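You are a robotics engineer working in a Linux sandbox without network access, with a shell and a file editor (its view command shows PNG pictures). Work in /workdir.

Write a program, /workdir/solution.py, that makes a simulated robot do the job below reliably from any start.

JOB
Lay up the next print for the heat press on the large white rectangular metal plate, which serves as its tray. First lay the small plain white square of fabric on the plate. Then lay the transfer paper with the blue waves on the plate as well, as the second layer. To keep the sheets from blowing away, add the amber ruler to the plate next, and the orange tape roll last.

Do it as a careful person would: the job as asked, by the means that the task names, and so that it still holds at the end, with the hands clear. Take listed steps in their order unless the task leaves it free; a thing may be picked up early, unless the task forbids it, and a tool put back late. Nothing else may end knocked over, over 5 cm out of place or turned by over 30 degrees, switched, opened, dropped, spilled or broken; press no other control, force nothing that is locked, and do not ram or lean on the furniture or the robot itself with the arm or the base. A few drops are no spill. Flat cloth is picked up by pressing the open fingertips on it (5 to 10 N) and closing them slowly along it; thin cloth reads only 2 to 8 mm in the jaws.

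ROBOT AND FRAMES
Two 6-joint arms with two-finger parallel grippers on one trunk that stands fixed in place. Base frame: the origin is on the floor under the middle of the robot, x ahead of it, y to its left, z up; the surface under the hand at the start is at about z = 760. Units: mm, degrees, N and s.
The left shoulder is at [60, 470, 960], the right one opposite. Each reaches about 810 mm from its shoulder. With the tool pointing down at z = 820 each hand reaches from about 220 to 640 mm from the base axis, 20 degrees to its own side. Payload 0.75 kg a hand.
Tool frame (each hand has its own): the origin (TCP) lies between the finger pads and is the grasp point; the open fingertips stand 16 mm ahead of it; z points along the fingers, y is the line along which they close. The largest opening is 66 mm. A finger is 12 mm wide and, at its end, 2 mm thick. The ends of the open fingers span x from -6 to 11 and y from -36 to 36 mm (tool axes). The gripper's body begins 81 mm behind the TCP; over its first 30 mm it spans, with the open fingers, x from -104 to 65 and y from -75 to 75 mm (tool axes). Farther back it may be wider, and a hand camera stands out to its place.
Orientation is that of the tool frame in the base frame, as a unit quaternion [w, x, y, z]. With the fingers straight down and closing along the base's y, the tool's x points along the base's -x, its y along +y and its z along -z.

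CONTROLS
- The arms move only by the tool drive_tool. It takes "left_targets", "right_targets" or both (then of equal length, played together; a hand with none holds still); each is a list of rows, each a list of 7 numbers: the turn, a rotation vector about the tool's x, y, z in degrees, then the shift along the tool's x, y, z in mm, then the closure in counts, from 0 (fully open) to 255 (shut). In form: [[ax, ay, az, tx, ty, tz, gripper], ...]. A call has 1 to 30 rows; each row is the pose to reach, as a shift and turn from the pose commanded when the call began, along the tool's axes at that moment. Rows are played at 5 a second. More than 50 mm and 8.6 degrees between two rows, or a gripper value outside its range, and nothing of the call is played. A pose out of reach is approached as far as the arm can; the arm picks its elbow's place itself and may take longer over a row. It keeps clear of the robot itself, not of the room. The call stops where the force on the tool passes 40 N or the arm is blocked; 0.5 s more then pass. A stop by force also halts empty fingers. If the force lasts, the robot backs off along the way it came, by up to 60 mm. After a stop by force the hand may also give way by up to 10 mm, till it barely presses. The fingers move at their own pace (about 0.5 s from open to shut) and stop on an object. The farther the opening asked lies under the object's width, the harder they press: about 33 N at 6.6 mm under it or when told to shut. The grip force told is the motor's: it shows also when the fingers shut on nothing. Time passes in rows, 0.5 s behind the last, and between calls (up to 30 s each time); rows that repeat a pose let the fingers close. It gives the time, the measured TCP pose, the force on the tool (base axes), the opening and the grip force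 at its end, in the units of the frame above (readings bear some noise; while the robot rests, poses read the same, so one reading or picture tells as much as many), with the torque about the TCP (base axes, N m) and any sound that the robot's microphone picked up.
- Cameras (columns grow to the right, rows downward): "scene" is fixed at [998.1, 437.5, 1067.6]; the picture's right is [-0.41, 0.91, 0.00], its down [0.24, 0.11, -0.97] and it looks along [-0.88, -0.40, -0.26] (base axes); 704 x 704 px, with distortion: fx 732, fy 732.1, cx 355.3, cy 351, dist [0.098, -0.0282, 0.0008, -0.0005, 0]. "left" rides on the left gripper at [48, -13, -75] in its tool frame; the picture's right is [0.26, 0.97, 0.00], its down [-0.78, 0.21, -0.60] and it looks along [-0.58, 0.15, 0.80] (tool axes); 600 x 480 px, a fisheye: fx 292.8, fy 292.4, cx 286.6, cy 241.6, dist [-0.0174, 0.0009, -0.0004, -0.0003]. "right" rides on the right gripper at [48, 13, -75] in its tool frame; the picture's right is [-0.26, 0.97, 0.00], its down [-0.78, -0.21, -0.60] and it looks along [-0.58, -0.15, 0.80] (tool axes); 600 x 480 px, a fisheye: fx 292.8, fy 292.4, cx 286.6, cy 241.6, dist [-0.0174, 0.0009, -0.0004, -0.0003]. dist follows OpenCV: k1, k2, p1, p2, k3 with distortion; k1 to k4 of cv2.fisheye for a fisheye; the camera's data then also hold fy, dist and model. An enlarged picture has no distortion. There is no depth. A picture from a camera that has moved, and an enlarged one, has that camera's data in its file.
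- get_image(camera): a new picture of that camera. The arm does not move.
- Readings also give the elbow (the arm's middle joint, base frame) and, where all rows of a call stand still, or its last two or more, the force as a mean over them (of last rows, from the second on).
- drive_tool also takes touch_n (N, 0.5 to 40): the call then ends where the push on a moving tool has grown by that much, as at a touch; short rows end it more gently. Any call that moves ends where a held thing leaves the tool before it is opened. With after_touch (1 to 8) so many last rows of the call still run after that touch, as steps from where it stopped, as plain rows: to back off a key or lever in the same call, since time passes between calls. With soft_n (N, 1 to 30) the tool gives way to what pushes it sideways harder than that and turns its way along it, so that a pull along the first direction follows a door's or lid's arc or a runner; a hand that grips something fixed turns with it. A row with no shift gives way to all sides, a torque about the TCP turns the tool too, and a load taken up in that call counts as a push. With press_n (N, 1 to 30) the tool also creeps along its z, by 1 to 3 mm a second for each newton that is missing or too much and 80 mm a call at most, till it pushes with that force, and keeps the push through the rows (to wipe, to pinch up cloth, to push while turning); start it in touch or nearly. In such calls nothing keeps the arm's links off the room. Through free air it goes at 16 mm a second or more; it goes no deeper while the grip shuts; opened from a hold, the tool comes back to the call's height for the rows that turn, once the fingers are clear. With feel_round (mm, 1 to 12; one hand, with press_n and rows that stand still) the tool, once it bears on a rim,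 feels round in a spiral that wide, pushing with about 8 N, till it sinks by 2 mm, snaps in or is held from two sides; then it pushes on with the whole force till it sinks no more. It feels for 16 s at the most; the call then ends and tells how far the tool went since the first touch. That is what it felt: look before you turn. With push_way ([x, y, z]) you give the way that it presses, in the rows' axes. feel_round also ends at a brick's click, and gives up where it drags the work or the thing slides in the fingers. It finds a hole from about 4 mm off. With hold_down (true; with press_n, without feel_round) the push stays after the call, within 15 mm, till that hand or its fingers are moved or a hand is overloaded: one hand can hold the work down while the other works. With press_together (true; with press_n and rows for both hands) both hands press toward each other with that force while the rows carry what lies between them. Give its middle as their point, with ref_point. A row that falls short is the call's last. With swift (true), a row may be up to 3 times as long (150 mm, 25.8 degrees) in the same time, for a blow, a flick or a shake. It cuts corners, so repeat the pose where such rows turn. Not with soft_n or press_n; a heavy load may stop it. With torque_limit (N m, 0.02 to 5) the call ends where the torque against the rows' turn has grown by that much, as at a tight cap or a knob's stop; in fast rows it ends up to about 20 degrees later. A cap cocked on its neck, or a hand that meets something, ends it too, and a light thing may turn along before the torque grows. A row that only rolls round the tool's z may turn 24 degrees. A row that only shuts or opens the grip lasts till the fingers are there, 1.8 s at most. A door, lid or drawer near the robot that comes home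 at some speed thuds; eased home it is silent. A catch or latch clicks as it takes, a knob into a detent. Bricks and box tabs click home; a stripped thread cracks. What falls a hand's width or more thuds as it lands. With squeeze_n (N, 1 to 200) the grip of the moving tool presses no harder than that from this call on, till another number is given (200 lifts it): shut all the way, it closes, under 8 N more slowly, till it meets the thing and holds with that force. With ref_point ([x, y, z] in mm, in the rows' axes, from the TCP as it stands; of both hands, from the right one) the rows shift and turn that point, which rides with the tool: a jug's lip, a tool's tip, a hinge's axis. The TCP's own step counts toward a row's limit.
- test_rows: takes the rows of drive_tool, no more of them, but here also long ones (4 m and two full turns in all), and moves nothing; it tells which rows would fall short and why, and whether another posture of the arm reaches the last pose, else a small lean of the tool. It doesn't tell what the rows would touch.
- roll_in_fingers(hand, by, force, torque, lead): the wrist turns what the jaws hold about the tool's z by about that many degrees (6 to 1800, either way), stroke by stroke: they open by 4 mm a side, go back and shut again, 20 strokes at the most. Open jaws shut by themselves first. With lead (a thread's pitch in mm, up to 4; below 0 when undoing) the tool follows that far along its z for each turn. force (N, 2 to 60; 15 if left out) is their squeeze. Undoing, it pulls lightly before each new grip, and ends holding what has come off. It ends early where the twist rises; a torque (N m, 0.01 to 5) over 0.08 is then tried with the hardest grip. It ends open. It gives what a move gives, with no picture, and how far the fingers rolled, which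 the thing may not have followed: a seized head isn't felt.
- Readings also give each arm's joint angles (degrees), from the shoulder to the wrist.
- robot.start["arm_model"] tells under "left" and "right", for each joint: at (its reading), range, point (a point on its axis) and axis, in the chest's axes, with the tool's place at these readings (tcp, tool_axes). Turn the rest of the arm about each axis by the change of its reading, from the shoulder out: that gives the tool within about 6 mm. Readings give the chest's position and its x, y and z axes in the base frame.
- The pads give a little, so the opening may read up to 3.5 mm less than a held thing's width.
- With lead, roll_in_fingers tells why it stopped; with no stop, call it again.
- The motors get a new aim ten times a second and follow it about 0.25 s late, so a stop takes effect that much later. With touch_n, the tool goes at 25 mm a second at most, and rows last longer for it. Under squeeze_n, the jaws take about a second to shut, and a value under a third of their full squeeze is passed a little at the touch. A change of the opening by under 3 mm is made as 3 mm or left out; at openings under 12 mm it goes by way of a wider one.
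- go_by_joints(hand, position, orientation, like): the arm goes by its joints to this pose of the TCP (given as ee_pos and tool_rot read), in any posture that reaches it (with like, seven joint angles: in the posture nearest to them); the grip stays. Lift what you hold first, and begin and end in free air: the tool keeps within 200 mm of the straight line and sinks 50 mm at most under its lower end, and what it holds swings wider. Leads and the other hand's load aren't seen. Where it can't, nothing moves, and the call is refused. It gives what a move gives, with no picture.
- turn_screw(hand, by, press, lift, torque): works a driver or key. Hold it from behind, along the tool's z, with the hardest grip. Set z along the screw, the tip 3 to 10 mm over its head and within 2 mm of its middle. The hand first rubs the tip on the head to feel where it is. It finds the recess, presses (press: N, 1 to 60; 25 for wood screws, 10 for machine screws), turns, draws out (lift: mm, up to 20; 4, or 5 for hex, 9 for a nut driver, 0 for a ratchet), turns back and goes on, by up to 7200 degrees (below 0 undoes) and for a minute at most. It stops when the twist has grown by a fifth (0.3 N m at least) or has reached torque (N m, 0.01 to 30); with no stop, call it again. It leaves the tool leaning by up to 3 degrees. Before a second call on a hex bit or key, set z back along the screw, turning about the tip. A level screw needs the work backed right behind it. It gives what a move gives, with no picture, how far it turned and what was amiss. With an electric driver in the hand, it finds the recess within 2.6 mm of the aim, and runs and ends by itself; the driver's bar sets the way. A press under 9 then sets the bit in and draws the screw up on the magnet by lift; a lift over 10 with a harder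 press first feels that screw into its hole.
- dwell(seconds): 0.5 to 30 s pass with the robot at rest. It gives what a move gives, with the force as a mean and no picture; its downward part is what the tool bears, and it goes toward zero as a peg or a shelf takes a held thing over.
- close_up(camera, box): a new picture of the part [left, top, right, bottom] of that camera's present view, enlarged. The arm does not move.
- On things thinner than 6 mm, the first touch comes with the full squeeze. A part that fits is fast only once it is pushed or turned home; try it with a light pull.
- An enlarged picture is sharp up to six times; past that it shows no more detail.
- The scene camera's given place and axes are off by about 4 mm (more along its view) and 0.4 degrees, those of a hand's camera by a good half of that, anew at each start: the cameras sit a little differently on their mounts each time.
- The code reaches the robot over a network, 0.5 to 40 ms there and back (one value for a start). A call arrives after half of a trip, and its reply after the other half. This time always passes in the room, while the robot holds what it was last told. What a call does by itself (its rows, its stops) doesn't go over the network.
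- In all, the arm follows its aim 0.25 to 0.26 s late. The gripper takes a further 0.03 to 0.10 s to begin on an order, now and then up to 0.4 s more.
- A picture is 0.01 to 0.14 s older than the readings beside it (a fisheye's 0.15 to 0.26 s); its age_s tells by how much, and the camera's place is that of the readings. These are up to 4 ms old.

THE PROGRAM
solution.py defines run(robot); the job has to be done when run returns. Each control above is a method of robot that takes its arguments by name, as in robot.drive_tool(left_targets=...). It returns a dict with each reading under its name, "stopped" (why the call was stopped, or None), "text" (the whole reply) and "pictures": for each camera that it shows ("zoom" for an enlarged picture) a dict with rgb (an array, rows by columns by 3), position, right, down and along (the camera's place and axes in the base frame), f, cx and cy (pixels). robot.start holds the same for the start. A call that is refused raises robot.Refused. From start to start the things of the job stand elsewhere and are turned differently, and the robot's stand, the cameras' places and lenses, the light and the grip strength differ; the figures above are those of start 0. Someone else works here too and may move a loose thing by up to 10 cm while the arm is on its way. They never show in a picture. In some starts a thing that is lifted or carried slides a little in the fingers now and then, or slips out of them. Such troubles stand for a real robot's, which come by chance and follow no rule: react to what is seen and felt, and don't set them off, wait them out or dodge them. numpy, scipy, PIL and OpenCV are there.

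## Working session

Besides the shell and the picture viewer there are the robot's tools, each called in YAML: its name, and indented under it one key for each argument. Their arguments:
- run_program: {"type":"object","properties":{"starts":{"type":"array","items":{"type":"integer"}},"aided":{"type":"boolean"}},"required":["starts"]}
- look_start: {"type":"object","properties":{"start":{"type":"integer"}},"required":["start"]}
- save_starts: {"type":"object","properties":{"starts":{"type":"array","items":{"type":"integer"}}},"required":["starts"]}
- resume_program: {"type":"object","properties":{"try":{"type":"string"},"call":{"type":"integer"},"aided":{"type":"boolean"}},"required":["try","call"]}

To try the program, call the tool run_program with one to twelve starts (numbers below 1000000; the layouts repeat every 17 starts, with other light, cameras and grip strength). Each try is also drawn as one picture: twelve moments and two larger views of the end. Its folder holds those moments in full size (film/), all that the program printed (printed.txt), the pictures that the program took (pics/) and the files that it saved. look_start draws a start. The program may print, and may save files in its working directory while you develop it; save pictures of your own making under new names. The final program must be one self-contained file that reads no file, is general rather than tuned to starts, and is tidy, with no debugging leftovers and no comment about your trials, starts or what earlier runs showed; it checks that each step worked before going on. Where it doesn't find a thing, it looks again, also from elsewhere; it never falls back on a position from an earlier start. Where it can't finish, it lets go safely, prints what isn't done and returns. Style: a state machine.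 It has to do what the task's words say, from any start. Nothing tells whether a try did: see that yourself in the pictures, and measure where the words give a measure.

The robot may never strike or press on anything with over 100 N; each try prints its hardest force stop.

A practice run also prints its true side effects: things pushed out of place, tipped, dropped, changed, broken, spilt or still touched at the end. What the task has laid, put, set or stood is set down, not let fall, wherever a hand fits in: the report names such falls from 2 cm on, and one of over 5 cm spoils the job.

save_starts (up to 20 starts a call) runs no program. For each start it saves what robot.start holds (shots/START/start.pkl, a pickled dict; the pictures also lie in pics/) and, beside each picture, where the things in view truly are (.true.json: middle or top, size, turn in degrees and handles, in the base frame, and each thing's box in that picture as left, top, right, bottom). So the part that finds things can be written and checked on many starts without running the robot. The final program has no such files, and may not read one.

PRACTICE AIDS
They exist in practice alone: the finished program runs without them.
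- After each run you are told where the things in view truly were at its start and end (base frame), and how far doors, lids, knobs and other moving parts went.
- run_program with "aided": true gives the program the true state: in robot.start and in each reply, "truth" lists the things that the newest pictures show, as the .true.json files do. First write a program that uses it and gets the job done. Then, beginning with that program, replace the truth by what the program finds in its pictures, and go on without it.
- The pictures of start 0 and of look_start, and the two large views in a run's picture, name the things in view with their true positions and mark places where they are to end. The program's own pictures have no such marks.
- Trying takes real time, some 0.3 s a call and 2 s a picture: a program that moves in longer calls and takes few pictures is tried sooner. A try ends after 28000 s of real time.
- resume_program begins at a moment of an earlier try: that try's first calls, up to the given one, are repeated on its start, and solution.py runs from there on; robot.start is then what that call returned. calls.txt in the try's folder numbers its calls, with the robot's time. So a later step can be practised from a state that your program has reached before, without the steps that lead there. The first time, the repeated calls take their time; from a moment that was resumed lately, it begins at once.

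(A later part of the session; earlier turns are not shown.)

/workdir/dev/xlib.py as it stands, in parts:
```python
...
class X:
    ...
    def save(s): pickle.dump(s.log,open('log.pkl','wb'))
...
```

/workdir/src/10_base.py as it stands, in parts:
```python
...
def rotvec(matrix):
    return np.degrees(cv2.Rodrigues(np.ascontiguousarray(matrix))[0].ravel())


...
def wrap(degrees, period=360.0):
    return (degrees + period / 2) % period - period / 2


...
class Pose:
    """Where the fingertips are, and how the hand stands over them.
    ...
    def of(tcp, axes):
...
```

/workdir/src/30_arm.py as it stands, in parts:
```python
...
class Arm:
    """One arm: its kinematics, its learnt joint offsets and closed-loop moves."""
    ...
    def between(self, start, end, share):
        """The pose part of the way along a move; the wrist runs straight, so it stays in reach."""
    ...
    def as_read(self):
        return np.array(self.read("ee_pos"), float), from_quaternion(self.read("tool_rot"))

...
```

```bash
cd /workdir; cat dev/e6.py; cat dev/mont.py; cat dev/zm.py; ls runs/008_start2 runs/008_start2/pics | head -80; cat runs/008_start2/calls.txt | head -40
```

```text
import pickle,sys
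def run(robot):
    rng=np.random.default_rng(2); rec=[]; T={t['name']:t for t in robot.start['truth']}
    arms={s:Arm(robot,s) for s in('left','right')}
    def pic(a,tag):
        r=robot.get_image(camera=a.side); rec.append((tag,a.side,{k:v for k,v in a.reading.items() if k not in('pictures','arm_model')},r['pictures'][a.side],r.get('truth')))
    def go(a,p,**k):
        a.reading=last[0]; s=a.move(p,**k); last[0]=a.reading; q=a.pose
        print(a.side,'err',np.round([q.x-p.x,q.y-p.y,q.height-p.height,wrap(q.yaw-p.yaw),q.lean-p.lean,q.roll-p.roll],1),(s or '')[:80],file=f)
    last=[robot.start]; f=open('out.txt','w')
    park={s:Pose(380,g*360,220,-g*50,20) for s,g in(('left',1),('right',-1))}
    for s in arms: go(arms[s],park[s]); pic(arms[s],'park')
    for s,g,names in(('right',-1,['blank fabric patch','wave transfer','blank photo plate']),('left',1,['amber ruler','heat tape roll','blank photo plate'])):
        a=arms[s]
        go(a,Pose(430,g*130,230,-g*15,22)); pic(a,'survey')
        for n in names:
          for rep in range(2):
            c=T[n]['centre']; rad=bearing(np.array(c)-a.shoulder)
            for k in range(200):
                p=Pose(c[0],c[1],90,rad+rng.uniform(-1,1)*(30+60*rep),rng.uniform(0,10+k/4)); p=p.shifted(heading(p.yaw)*15)
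                if a.reaches(p) and p.x>260: break
            else: continue
            go(a,p); pic(a,n)
            if rep==0:
                go(a,p.at(62),pace=12); go(a,p.at(90),pace=12)
        go(a,park[s])
    pickle.dump((dict(robot.start),rec),open('log.pkl','wb')); f.close()
import sys,glob
from PIL import Image,ImageDraw
# mont.py run cols w name...
run=sys.argv[1]; cols=int(sys.argv[2]); w=int(sys.argv[3]); fs=[]
for n in sys.argv[4:]: fs+=sorted(glob.glob(f'{run}/pics/{n}*.png'))
ims=[Image.open(f).convert('RGB') for f in fs]
hh=int(w*0.8)
W=Image.new('RGB',(cols*w,-(-len(ims)//cols)*hh))
for i,(f,im) in enumerate(zip(fs,ims)):
    im.thumbnail((w,hh)) if im.width>=w or im.height>=hh else None
    ImageDraw.Draw(im).text((3,3),f.split('/')[-1],fill=(255,255,0)); W.paste(im,((i%cols)*w,(i//cols)*hh))
W.save('dev/m.png')
import glob,sys
from PIL import Image,ImageDraw
# zm.py cols size run:a-b ...
cols,S=int(sys.argv[1]),int(sys.argv[2]); fs=[]
for a in sys.argv[3:]:
    r,k=a.split(':'); g=sorted(glob.glob(f'runs/{r}/pics/*zoom.png')); fs+=[g[int(i)] for i in k.split(',')]
W=Image.new('RGB',(cols*S,-(-len(fs)//cols)*S))
for i,f in enumerate(fs):
    im=Image.open(f).convert('RGB').resize((S,S)); ImageDraw.Draw(im).text((3,3),f[5:],fill=(255,255,0)); W.paste(im,(i%cols*S,i//cols*S))
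W.save('dev/m.png')
runs/008_start2:
calls.txt
film
film.png
log.pkl
out.txt
pics
printed.txt
solution.py

runs/008_start2/pics:
000_left.json
000_left.png
000_right.json
000_right.png
000_scene.json
000_scene.png
002_left.json
002_left.png
005_right.json
005_right.png
007_right.json
007_right.png
010_right.json
010_right.png
015_right.json
015_right.png
017_right.json
017_right.png
022_right.json
022_right.png
024_right.json
024_right.png
029_right.json
029_right.png
033_left.json
033_left.png
036_left.json
036_left.png
041_left.json
041_left.png
043_left.json
043_left.png
048_left.json
048_left.png
051_left.json
051_left.png
056_left.json
056_left.png
1 3.4 s drive_tool
2 3.4 s get_image
3 7.6 s drive_tool
4 7.6 s get_image
5 11.1 s drive_tool
6 11.2 s get_image
7 13.7 s drive_tool
8 13.8 s get_image
9 15.5 s drive_tool
10 17.2 s drive_tool
11 20.0 s drive_tool
12 20.0 s get_image
13 23.0 s drive_tool
14 23.0 s get_image
15 24.7 s drive_tool
16 26.5 s drive_tool
17 28.2 s drive_tool
18 28.2 s get_image
19 30.8 s drive_tool
20 30.8 s get_image
21 32.6 s drive_tool
22 34.1 s drive_tool
23 36.5 s drive_tool
24 36.5 s get_image
25 40.9 s drive_tool
26 44.4 s drive_tool
27 44.4 s get_image
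28 47.2 s drive_tool
29 47.2 s get_image
30 49.0 s drive_tool
31 50.7 s drive_tool
32 53.9 s drive_tool
33 53.9 s get_image
34 56.4 s drive_tool
35 56.5 s get_image
36 58.2 s drive_tool
37 59.9 s drive_tool
38 62.4 s drive_tool
39 62.4 s get_image
40 65.8 s drive_tool
```

```bash
cd /workdir; cat dev/an3.py; cat dev/xlib.py; cat dev/e5.py
```

```text
import sys,pickle
for f in ['dev/geo.py','dev/fit0.py','src/10_base.py','src/30_arm.py']: exec(open(f).read())
np.set_printoptions(precision=1,suppress=True,linewidth=200)
class Rb: pass
for run in sys.argv[1:]:
    st,rec=pickle.load(open(run+'/log.pkl','rb')); rb=Rb(); rb.start=st
    truth={t['name']:t for t in st['truth']}; D={'left':[],'right':[]}
    for tag,h,rep,pic,tr in rec:
        for t in tr or []: truth[t['name']]=t
        names=[n for n in ['blank fabric patch','wave transfer','blank photo plate','amber ruler','flower transfer'] if n in truth]
        f=fit_view(pic,rep,h,truth_rects(truth,names))
        if f and f['n']>90 and f['rms']<.25:
            a=Arm(rb,h); a.reading=rep; D[h].append((a.forward(a.angles)[2],np.r_[f['v'][3:6],f['v'][:3]],a.as_read(),tag))
    for h,d in D.items():
        W=np.array([1,1,1,4,4,4.])
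        def design(J,R): return np.c_[J,np.vstack([R,np.zeros((3,3))]),np.vstack([np.zeros((3,3)),R])]
        A=np.vstack([design(J,r[1])*W[:,None] for J,e,r,_ in d]); b=np.concatenate([e*W for J,e,_,_ in d])
        pr=np.diag(1/np.r_[[2.]*6,[1.5]*3,[.25]*3])
        c=np.linalg.lstsq(np.vstack([A,pr]),np.r_[b,np.zeros(12)],rcond=None)[0]
        r=(b-A@c).reshape(-1,6)/W
        print(run,h,len(d),'offsets',c[:6],'cam',c[6:9],np.round(c[9:],2).tolist(),'| raw rms',np.sqrt((np.array([e for _,e,_,_ in d])**2).mean(0)),'res rms',np.round(np.sqrt((r**2).mean(0)),2).tolist())
import numpy as np, cv2, pickle
from scipy.spatial.transform import Rotation as Rot
DOWN=np.diag([-1.,1,-1])
def pose_R(az,lean=0,roll=0):
    return Rot.from_euler('z',az,degrees=True).as_matrix()@Rot.from_euler('y',-lean,degrees=True).as_matrix()@DOWN@Rot.from_euler('x',roll,degrees=True).as_matrix()
class X:
    def __init__(s,robot):
        s.r=robot; s.last=robot.start; s.grip={'left':0,'right':0}; s.log=[]; s.n=0
        s.truth={t['name']:t for t in robot.start.get('truth',[])}
    def note(s,tag,rep,h=None,full=False):
        s.n+=1
        if 'left_ee_pos' in rep: s.last=rep
        for t in rep.get('truth',[]) or []: s.truth[t['name']]=t
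        s.log.append((tag,{k:v for k,v in rep.items()}))
        if h:
            L=s.last
            print(f"#{s.n} {tag}: t={L['t']} pos={L[h+'_ee_pos']} f={L[h+'_force']} tq={L[h+'_wrist_torque']} w={L[h+'_width']} ff={L[h+'_finger_force']} stop={(rep['stopped'] or '')[:60]}")
        if full and h+'_mean force' in rep: print('      mean',rep[h+'_mean force'])
        return rep
    def pose(s,h):
        q=s.last[h+'_tool_rot']; return np.array(s.last[h+'_ee_pos']),Rot.from_quat([*q[1:],q[0]]).as_matrix()
    def by(s,h,d,Rt=None,step=30,grip=None,tag='move',hold=0,full=True,**kw):
        p,R=s.pose(h); d=R.T@np.asarray(d,float)
        rv=np.zeros(3) if Rt is None else Rot.from_matrix(R.T@Rt).as_rotvec(degrees=True)
        n=int(min(30-hold,max(1,np.ceil(np.linalg.norm(d)/step),np.ceil(np.linalg.norm(rv)/7))))
        g0=s.grip[h]; g1=g0 if grip is None else grip; s.grip[h]=g1
        rows=[[*(rv*k/n),*(d*k/n),g1] for k in range(1,n+1)]
        rows+=[rows[-1]]*hold
        return s.note(tag,s.r.drive_tool(**{h+'_targets':[[float(v) for v in r] for r in rows]},**kw),h,full)
    def to(s,h,P,Rt=None,it=1,**kw):
        for i in range(it): rep=s.by(h,np.asarray(P)-s.pose(h)[0],Rt,**kw)
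        return rep
    def jaws(s,h,g1,n=1,pre=0,post=0,tag='jaws',**kw):
        g0=s.grip[h]; s.grip[h]=g1
        rows=[[0,0,0,0,0,0,g0]]*pre+[[0,0,0,0,0,0,float(g0+(g1-g0)*k/n)] for k in range(1,n+1)]+[[0,0,0,0,0,0,g1]]*post
        return s.note(tag,s.r.drive_tool(**{h+'_targets':rows},**kw),h,True)
    def pic(s,c,tag='pic'):
        return s.note(tag,s.r.get_image(camera=c))['pictures'][c]
    def zoom(s,P,half=70,tag='zoom'):
        uv,_=project(s.r.start['pictures']['scene'],np.asarray(P,float)); u,v=np.clip(uv,half,704-half)
        return s.note(tag,s.r.close_up(camera='scene',box=[int(u-half),int(v-half),int(u+half),int(v+half)]))
    def show(s,name):
        t=s.truth.get(name); print('   TRUTH',{k:v for k,v in t.items() if k not in('box','corners')} if t else None)
    def save(s): pickle.dump(s.log,open('log.pkl','wb'))
SH={'left':np.array([60,470.]),'right':np.array([60,-470.])}
def radial(h,P): d=np.asarray(P)[:2]-SH[h]; return np.degrees(np.arctan2(d[1],d[0]))
def see(x,h,names=None):
    p=x.pic(h); truth=x.truth
    names=[n for n in ['blank fabric patch','wave transfer','blank photo plate','amber ruler','flower transfer'] if n in truth and truth[n].get('lies_open',1)>.97]
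    f=fit_view(p,x.last,h,truth_rects(truth,names))
    if f:
        f['roll']=np.degrees(np.arcsin(f['R'][2,1])); f['lean']=np.degrees(np.arcsin(-f['R'][2,0]))
        print('   SEE',np.round(f['p'],1),'drot',np.round(f['v'][:3],1),'dpos',np.round(f['v'][3:6],1),'n',f['n'],'roll %.2f lean %.2f'%(f['roll'],f['lean']))
    return f
def servo(x,h,P,R,**kw):
    f=see(x,h); p,Rm=x.pose(h)
    return x.by(h,np.asarray(P)-f['p'],R@f['R'].T@Rm,hold=2,**kw)
import os
START=int(os.getcwd().split('start')[-1]) if 'start' in os.getcwd() else 0
def counts(w): return float(np.clip((66-w)/66*255,0,255))
def frame(t):
    c=np.array(t['own_corners']); e=c[2]-c[1]+c[3]-c[0]; a=np.arctan2(e[1],e[0])
    return c.mean(0),np.degrees(a),np.array([np.cos(a),np.sin(a),0]),np.array([-np.sin(a),np.cos(a),0])
def quiet(x,fn,*a,**k):
    import io,contextlib
    with contextlib.redirect_stdout(io.StringIO()): return fn(*a,**k)
def brief(x,name,tag):
    t=x.truth[name]; c=np.array(t['own_corners']); print('   ',tag,'c',t['centre'],'top',t['top_z'],'open',t['lies_open'],'cz',c[:,2],'yaw %.0f'%frame(t)[1])
def approach(x,h,P,R,g):
    P=np.r_[P[:2],760]
    quiet(x,x.to,h,P+[0,0,100],R,grip=g,hold=2)
    quiet(x,x.to,h,P+[0,0,60],R,hold=2)
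    quiet(x,servo,x,h,P+[0,0,35],R); quiet(x,servo,x,h,P+[0,0,21],R)
import sys
def run(robot):
    out=sys.stdout; sys.stdout=open('out.txt','w')
    x=X(robot); h='right'
    F='blank fabric patch'; P_='wave transfer'
    def D(half,d,w): return -(half-d+w/2)
    V=[[(F,0,0,0,20,7,0),(P_,0,D(50,18,30),0,30,7,0)],
       [(F,0,0,0,28,7,0),(P_,0,D(50,12,24),0,24,7,0)],
       [(F,0,D(45,20,30),0,30,7,0),(P_,0,D(50,22,32),0,32,7,1)],
       [(F,-30,0,0,24,7,0),(P_,0,D(50,22,32),0,32,7,-1)],
       [(F,0,0,0,14,7,0),(P_,0,D(50,38,50),0,50,7,0)],
       [(F,0,0,0,24,7,.7),(P_,0,D(50,15,26),0,26,4,0)],
       [(F,0,D(45,12,22),0,22,7,0),(P_,0,D(50,25,36),0,36,4,0)],
       [(F,0,D(45,20,30),0,30,5,1),(P_,0,D(50,25,36),0,36,7,2)]][START//17%8]
    for (name,u,v,daz,w,press,roll) in V:
        c,a,eu,ev=frame(x.truth[name]); P=c+u*eu+v*ev; R=pose_R(a+daz,0,roll)
        print('VAR',name[:9],u,v,daz,w,press,roll)
        quiet(x,x.to,h,np.r_[P[:2],860],R,grip=counts(w),hold=2)
        quiet(x,x.to,h,np.r_[P[:2],835],R,hold=2)
        f=quiet(x,see,x,h); Dr=f['R']@x.pose(h)[1].T; dp=f['p']-x.pose(h)[0]
        for z in (795,782): quiet(x,x.to,h,np.r_[P[:2],z]-dp,Dr.T@R,hold=1)
        quiet(x,x.jaws,h,counts(w),n=10,press_n=press,tag='press')
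        print('    pressed: roll %.2f'%np.degrees(np.arcsin((Dr@x.pose(h)[1])[2,1])),'off',np.round((x.pose(h)[0]+dp-P)@np.array([eu,ev,[0,0,1]]).T,1),'Fz',x.last[h+'_mean force'][2])
        t0=x.last['t']; r=quiet(x,x.jaws,h,255,n=8,post=2,press_n=press,tag='pinch'); print('    shut w',r[h+'_width'],'ff',r[h+'_finger_force'],'dt %.1f'%(r['t']-t0),r['stopped']); x.zoom(c); brief(x,name,'shut')
        r=quiet(x,x.by,h,[0,0,100],step=12,tag='lift',hold=2); x.zoom(c+[0,0,30]); print('    lift w',r[h+'_width'],'ff',r[h+'_finger_force'],'z',r[h+'_ee_pos'][2],r['stopped']); brief(x,name,'lift'); x.pic(h)
        if x.truth[name]['top_z']>790:
            s=np.array([0,-25,0.]) if v else np.zeros(3)
            quiet(x,x.to,h,np.r_[P[:2],815]-dp+s*.4,step=10,hold=1)
            quiet(x,x.to,h,np.r_[P[:2],781]-dp+s,step=10,hold=1)
            quiet(x,x.jaws,h,255,n=6,press_n=3,tag='press')
            quiet(x,x.jaws,h,counts(w),n=6,press_n=3,tag='open'); x.zoom(c); brief(x,name,'opened')
            quiet(x,x.by,h,[0,0,110],step=15,hold=2); x.zoom(c); brief(x,name,'after')
    x.save(); sys.stdout.close(); sys.stdout=out
```

```bash
cd /workdir; python - <<'E'
import pickle,numpy as np,cv2
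from PIL import Image
ims=[]
for s in (9,3,15):
    st,rec=pickle.load(open(f'runs/008_start{s}/log.pkl','rb'))
    ims+=[p['rgb'] for tag,h,rep,p,tr in rec if tag=='survey']
    pos=None
    for i,(tag,h,rep,p,tr) in enumerate(rec):
        for t in tr or []:
            if 'tape' in t['name'] and t['centre']!=pos: pos=t['centre']; print(s,i,tag,h,rep['t'],pos,rep[h+'_ee_pos'])
print({k:(v if k!='rgb' else v.shape) for k,v in p.items()})
print(tr)
W=np.vstack([np.hstack(ims[i:i+2]) for i in (0,2,4)])
Image.fromarray(W).save('dev/m.png')
E
```

```text
9 0 park left 3.4 [249.0, 213.0, 766.0] [376.7, 363.2, 998.6]
9 13 heat tape roll left 63.7 [315.0, 224.0, 766.0] [263.2, 212.1, 869.3]
3 0 park left 3.0 [332.0, 423.0, 766.0] [376.9, 366.8, 996.2]
15 0 park left 4.0 [250.0, 270.0, 766.0] [375.8, 362.5, 998.6]
{'position': array([292.6,  54.4, 941.6]), 'right': array([ 0.7716,  0.6354, -0.0328]), 'down': array([ 0.4739, -0.5397,  0.6958]), 'along': array([ 0.4244, -0.5524, -0.7175]), 'f': 292.8, 'cx': 286.6, 'cy': 241.6, 'fy': 292.4, 'dist': array([-0.0174,  0.0009, -0.0004, -0.0003]), 'model': 'fisheye', 'age_s': 0.238, 'rgb': (480, 600, 3)}
[{'name': 'blank fabric patch', 'centre': [440.0, -140.0, 761.0], 'corners': [[483.0, -182.0, 761.0], [477.0, -92.0, 761.0], [397.0, -98.0, 761.0], [403.0, -188.0, 761.0]], 'top_z': 761.0, 'own_corners': [[397.0, -98.0, 761.0], [403.0, -188.0, 761.0], [483.0, -182.0, 761.0], [477.0, -92.0, 761.0]], 'lies_open': 1.0}, {'name': 'blank photo plate', 'centre': [320.0, 19.0, 761.0], 'size': [127.0, 178.0, 1.0], 'yaw': 162.0, 'tilt': 0, 'foot_top_z': [760.0, 761.0]}, {'name': 'wave transfer', 'centre': [320.0, -140.0, 760.0], 'corners': [[374.0, -95.0, 760.0], [275.0, -86.0, 760.0], [266.0, -186.0, 760.0], [365.0, -194.0, 760.0]], 'top_z':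 760.0, 'own_corners': [[275.0, -86.0, 760.0], [266.0, -186.0, 760.0], [365.0, -194.0, 760.0], [374.0, -95.0, 760.0]], 'lies_open': 1.0}, {'name': 'amber ruler', 'centre': [447.0, 232.0, 761.0], 'size': [150.0, 28.0, 3.0], 'yaw': -178.0, 'tilt': 0, 'foot_top_z': [760.0, 763.0]}, {'name': 'heat tape roll', 'centre': [250.0, 270.0, 766.0], 'size': [92.0, 92.0, 12.0], 'yaw': -6.0, 'tilt': 0, 'foot_top_z': [760.0, 772.0]}, {'name': 'sticky roll', 'centre': [526.0, 58.0, 786.0], 'moves': 'turns', 'axis': [0.07, -1.0, 0.0], 'pivot': [526.0, 58.0, 786.0], 'now': 0.0, 'shut_open': [0.0, 360.0]}, {'name': 'lint roller', 'centre': [523.0, 112.0, 786.0], 'size': [216.0, 29.0, 29.0], 'yaw': -86.0, 'tilt': 6, 'foot_top_z': [770.0, 801.0], 'handles': [[519.0, 168.0, 786.0]]}]
```

View /workdir/dev/m.png

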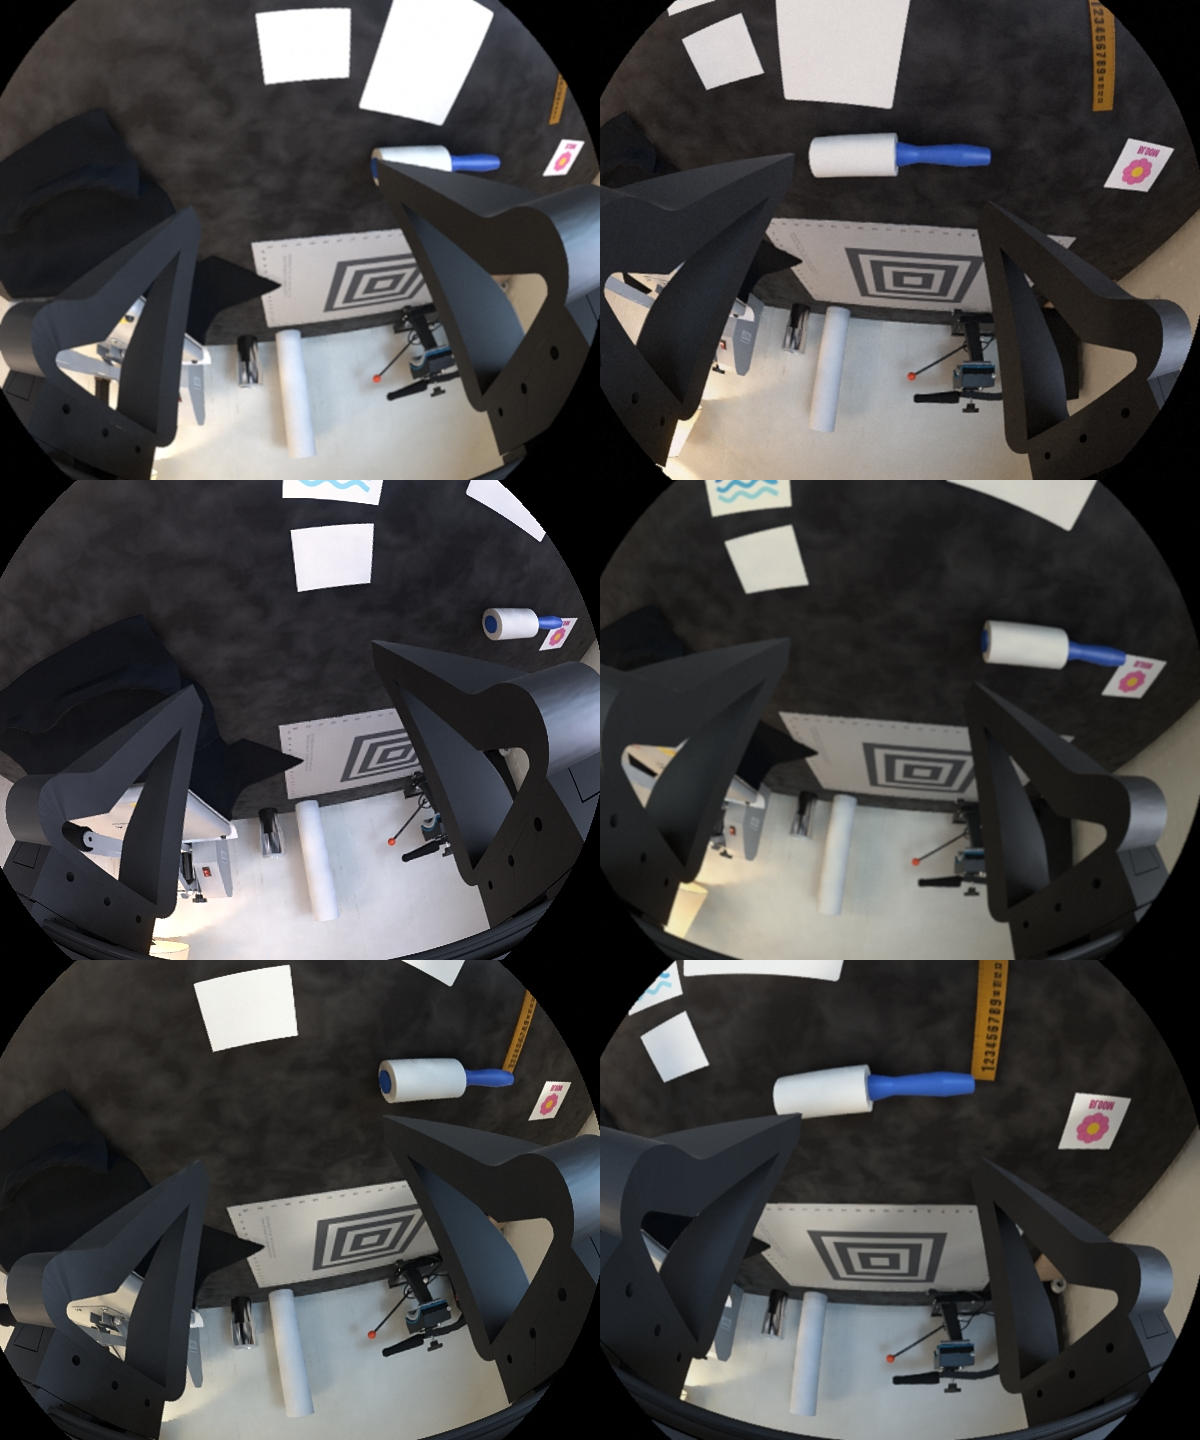

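```bash
cd /workdir; cat > dev/e7.py <<'E'
import pickle,sys
def run(robot):
    rng=np.random.default_rng(5); rec=[]; pics=[]
    arms={s:Arm(robot,s) for s in('left','right')}
    cmd={s:arms[s].as_read() for s in arms}
    def send(side,goal,pace,hold,tag):
        a=arms[side]; p,R=cmd[side]; start=Pose.of(p,R)
        n=int(min(26,np.ceil(max(np.linalg.norm(goal.tcp-p)/pace,abs(wrap(goal.yaw-start.yaw))/6,abs(goal.lean-start.lean)/5,.5))))
        ps=[a.between(start,goal,k/n) for k in range(1,n+1)]
        rows=[[*map(float,rotvec(R.T@q.axes)),*map(float,R.T@(q.tcp-p)),0.] for q in ps]; rows+=[rows[-1]]*hold
        r=robot.drive_tool(**{side+'_targets':rows}); a.reading=r; cmd[side]=(ps[-1].tcp,ps[-1].axes)
        rec.append((tag,side,[(q.tcp,q.axes) for q in ps],hold,{k:v for k,v in r.items() if k not in('pictures','truth')}))
    def pic(side,tag):
        r=robot.get_image(camera=side); pics.append((tag,side,{k:v for k,v in arms[side].reading.items() if k not in('pictures','arm_model')},r['pictures'][side],r.get('truth')))
    park={s:Pose(330,g*400,220,-g*20,5) for s,g in(('left',1),('right',-1))}
    for s in arms: send(s,park[s],35,2,'park'); pic(s,'park')
    for s,g in(('right',-1),('left',1)):
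        for P in (Pose(340,g*130,230,-g*20,3),Pose(450,g*60,130,-g*70,10),Pose(400,-g*60,110,-g*30,25)):
            send(s,P,35,2,'big'); pic(s,'view')
            for d,pace,hold in[((0,0,-30),12,2),((0,0,-8),4,0),((0,0,0),4,4),((0,0,6),6,2),((0,0,6),6,2),((0,0,6),6,2),((0,0,6),6,2),((0,0,30),30,2),((0,0,-40),40,2),
                               ((5,0,0),5,2),((5,0,0),5,2),((-5,0,0),5,2),((-5,0,0),5,2),((0,5,0),5,2),((0,-5,0),5,2),((0,-5,0),5,2)]:
                P=replace(P,x=P.x+d[0],y=P.y+d[1],height=P.height+d[2]); send(s,P,pace,hold,str(d))
            for dr in (1,-.5,-.5,-.5,.5):
                P=replace(P,roll=P.roll+dr); send(s,P,5,2,'roll %s'%dr)
            pic(s,'view')
        send(s,park[s],35,2,'park')
    pickle.dump((dict(robot.start),pics),open('log.pkl','wb')); pickle.dump(rec,open('moves.pkl','wb'))
E
cat src/10_base.py src/30_arm.py dev/e7.py > solution.py
```

```text
(no output)
```

run_program:
  starts: [0,2,9,15]
  aided: true

```text
start 0: the program ran to its end; ended at 174 s after 150 calls; force stops 0; side effects: none; picture: runs/009_start0/film.png
truly, at the start (base frame, mm): blank fabric patch middle [440.0, -140.0, 761.0], its own corners [[397.0, -98.0, 761.0], [403.0, -188.0, 761.0], [483.0, -182.0, 761.0], [477.0, -92.0, 761.0]], 100% lying open; blank photo plate middle [339.0, 118.0, 761.0], turned 104.0 degrees; wave transfer middle [320.0, -140.0, 760.0], its own corners [[275.0, -86.0, 760.0], [266.0, -186.0, 760.0], [365.0, -194.0, 760.0], [374.0, -95.0, 760.0]], 100% lying open; amber ruler middle [454.0, 289.0, 761.0], turned 92.0 degrees; heat tape roll middle [335.0, 309.0, 766.0], turned -4.0 degrees; flower transfer middle [570.0, 420.0, 760.0], its own corners [[515.0, 464.0, 760.0], [526.0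, 365.0, 760.0], [625.0, 375.0, 760.0], [615.0, 475.0, 760.0]], 100% lying open; lint roller middle [523.0, 204.0, 786.0], turned -86.0 degrees; sticky roll middle [526.0, 150.0, 786.0], turned to 0.0 degrees (shut 0.0, open 360.0)
truly, at the end (base frame, mm): blank fabric patch middle [440.0, -140.0, 761.0], its own corners [[397.0, -98.0, 761.0], [403.0, -188.0, 761.0], [483.0, -182.0, 761.0], [477.0, -92.0, 761.0]], 100% lying open; blank photo plate middle [339.0, 118.0, 761.0], turned 104.0 degrees; wave transfer middle [320.0, -140.0, 760.0], its own corners [[275.0, -86.0, 760.0], [266.0, -186.0, 760.0], [365.0, -194.0, 760.0], [374.0, -95.0, 760.0]], 100% lying open; amber ruler middle [454.0, 289.0, 761.0], turned 92.0 degrees; heat tape roll middle [335.0, 309.0, 766.0], turned -4.0 degrees; lint roller middle [523.0, 204.0, 786.0], turned -86.0 degrees; flower transfer middle [570.0, 420.0, 760.0], its own corners [[515.0, 464.0, 760.0], [526.0, 365.0, 760.0], [625.0, 375.0, 760.0], [615.0, 475.0, 760.0]], 100% lying open; sticky roll middle [526.0, 150.0, 786.0], turned to 0.0 degrees (shut 0.0, open 360.0)
truly, parts that move: sticky roll turns from 0 (shut) to 360 (open) degrees: 0 at the start, 0 to 0 on the way, 0 at the end

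start 2: the program ran to its end; ended at 176 s after 150 calls; force stops 0; side effects: none; picture: runs/009_start2/film.png
truly, at the start (base frame, mm): blank fabric patch middle [490.0, -90.0, 761.0], its own corners [[447.0, -48.0, 761.0], [453.0, -138.0, 761.0], [533.0, -132.0, 761.0], [527.0, -42.0, 761.0]], 100% lying open; blank photo plate middle [512.0, 50.0, 761.0], turned -90.0 degrees; wave transfer middle [370.0, -90.0, 760.0], its own corners [[325.0, -36.0, 760.0], [316.0, -136.0, 760.0], [415.0, -144.0, 760.0], [424.0, -45.0, 760.0]], 100% lying open; amber ruler middle [582.0, 220.0, 761.0], turned -90.0 degrees; heat tape roll middle [489.0, 180.0, 766.0], turned 37.0 degrees; lint roller middle [685.0, 110.0, 786.0], turned -86.0 degrees; flower transfer middle [620.0, 470.0, 760.0], its own corners [[565.0, 514.0, 760.0], [576.0, 415.0, 760.0], [675.0, 425.0, 760.0], [665.0, 525.0, 760.0]], 100% lying open; sticky roll middle [688.0, 56.0, 786.0], turned to 0.0 degrees (shut 0.0, open 360.0)
truly, at the end (base frame, mm): blank fabric patch middle [490.0, -90.0, 761.0], its own corners [[447.0, -48.0, 761.0], [453.0, -138.0, 761.0], [533.0, -132.0, 761.0], [527.0, -42.0, 761.0]], 100% lying open; blank photo plate middle [512.0, 50.0, 761.0], turned -90.0 degrees; wave transfer middle [370.0, -90.0, 760.0], its own corners [[325.0, -36.0, 760.0], [316.0, -136.0, 760.0], [415.0, -144.0, 760.0], [424.0, -45.0, 760.0]], 100% lying open; amber ruler middle [582.0, 220.0, 761.0], turned -90.0 degrees; heat tape roll middle [489.0, 180.0, 766.0], turned 37.0 degrees
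truly, parts that move: sticky roll turns from 0 (shut) to 360 (open) degrees: 0 at the start, 0 to 0 on the way, 0 at the end

start 9: the program ran to its end; ended at 178 s after 150 calls; force stops 0; side effects: none; picture: runs/009_start9/film.png
truly, at the start (base frame, mm): blank fabric patch middle [440.0, -90.0, 761.0], its own corners [[397.0, -48.0, 761.0], [403.0, -138.0, 761.0], [483.0, -132.0, 761.0], [477.0, -42.0, 761.0]], 100% lying open; blank photo plate middle [439.0, 51.0, 761.0], turned 81.0 degrees; wave transfer middle [320.0, -90.0, 760.0], its own corners [[275.0, -36.0, 760.0], [266.0, -135.0, 760.0], [365.0, -144.0, 760.0], [374.0, -45.0, 760.0]], 100% lying open; amber ruler middle [425.0, 323.0, 761.0], turned 21.0 degrees; heat tape roll middle [249.0, 213.0, 766.0], turned 136.0 degrees; sticky roll middle [589.0, 56.0, 786.0], turned to 0.0 degrees (shut 0.0, open 360.0); lint roller middle [586.0, 110.0, 786.0], turned -86.0 degrees; flower transfer middle [570.0, 470.0, 760.0], its own corners [[515.0, 514.0, 760.0], [526.0, 415.0, 760.0], [625.0, 426.0, 760.0], [614.0, 525.0, 760.0]], 100% lying open
truly, at the end (base frame, mm): blank fabric patch middle [440.0, -90.0, 761.0], its own corners [[397.0, -48.0, 761.0], [403.0, -138.0, 761.0], [483.0, -132.0, 761.0], [477.0, -42.0, 761.0]], 100% lying open; blank photo plate middle [439.0, 51.0, 761.0], turned 81.0 degrees; wave transfer middle [320.0, -90.0, 760.0], its own corners [[275.0, -36.0, 760.0], [266.0, -135.0, 760.0], [365.0, -144.0, 760.0], [374.0, -45.0, 760.0]], 100% lying open; amber ruler middle [425.0, 323.0, 761.0], turned 21.0 degrees; heat tape roll middle [249.0, 213.0, 766.0], turned 136.0 degrees; flower transfer middle [570.0, 470.0, 760.0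], its own corners [[515.0, 514.0, 760.0], [526.0, 415.0, 760.0], [625.0, 426.0, 760.0], [614.0, 525.0, 760.0]], 100% lying open; lint roller middle [586.0, 110.0, 786.0], turned -86.0 degrees
truly, parts that move: sticky roll turns from 0 (shut) to 360 (open) degrees: 0 at the start, 0 to 0 on the way, 0 at the end

start 15: the program ran to its end; ended at 178 s after 150 calls; force stops 0; side effects: none; picture: runs/009_start15/film.png
truly, at the start (base frame, mm): blank fabric patch middle [440.0, -140.0, 761.0], its own corners [[397.0, -98.0, 761.0], [403.0, -188.0, 761.0], [483.0, -182.0, 761.0], [477.0, -92.0, 761.0]], 100% lying open; blank photo plate middle [320.0, 19.0, 761.0], turned 162.0 degrees; wave transfer middle [320.0, -140.0, 760.0], its own corners [[275.0, -86.0, 760.0], [266.0, -186.0, 760.0], [365.0, -194.0, 760.0], [374.0, -95.0, 760.0]], 100% lying open; amber ruler middle [447.0, 232.0, 761.0], turned -178.0 degrees; heat tape roll middle [250.0, 270.0, 766.0], turned -6.0 degrees; lint roller middle [523.0, 112.0, 786.0], turned -86.0 degrees; sticky roll middle [526.0, 58.0, 786.0], turned to 0.0 degrees (shut 0.0, open 360.0); flower transfer middle [570.0, 420.0, 760.0], its own corners [[515.0, 464.0, 760.0], [526.0, 365.0, 760.0], [625.0, 375.0, 760.0], [615.0, 475.0, 760.0]], 100% lying open
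truly, at the end (base frame, mm): blank fabric patch middle [440.0, -140.0, 761.0], its own corners [[397.0, -98.0, 761.0], [403.0, -188.0, 761.0], [483.0, -182.0, 761.0], [477.0, -92.0, 761.0]], 100% lying open; blank photo plate middle [320.0, 19.0, 761.0], turned 162.0 degrees; wave transfer middle [320.0, -140.0, 760.0], its own corners [[275.0, -86.0, 760.0], [266.0, -186.0, 760.0], [365.0, -194.0, 760.0], [374.0, -95.0, 760.0]], 100% lying open; amber ruler middle [447.0, 232.0, 761.0], turned -178.0 degrees; heat tape roll middle [250.0, 270.0, 766.0], turned -6.0 degrees; flower transfer middle [570.0, 420.0, 760.0], its own corners [[515.0, 464.0, 760.0], [526.0, 365.0, 760.0], [625.0, 375.0, 760.0], [615.0, 475.0, 760.0]], 100% lying open; lint roller middle [523.0, 112.0, 786.0], turned -86.0 degrees; sticky roll middle [526.0, 58.0, 786.0], turned to 0.0 degrees (shut 0.0, open 360.0)
truly, parts that move: sticky roll turns from 0 (shut) to 360 (open) degrees: 0 at the start, 0 to 0 on the way, 0 at the end
```

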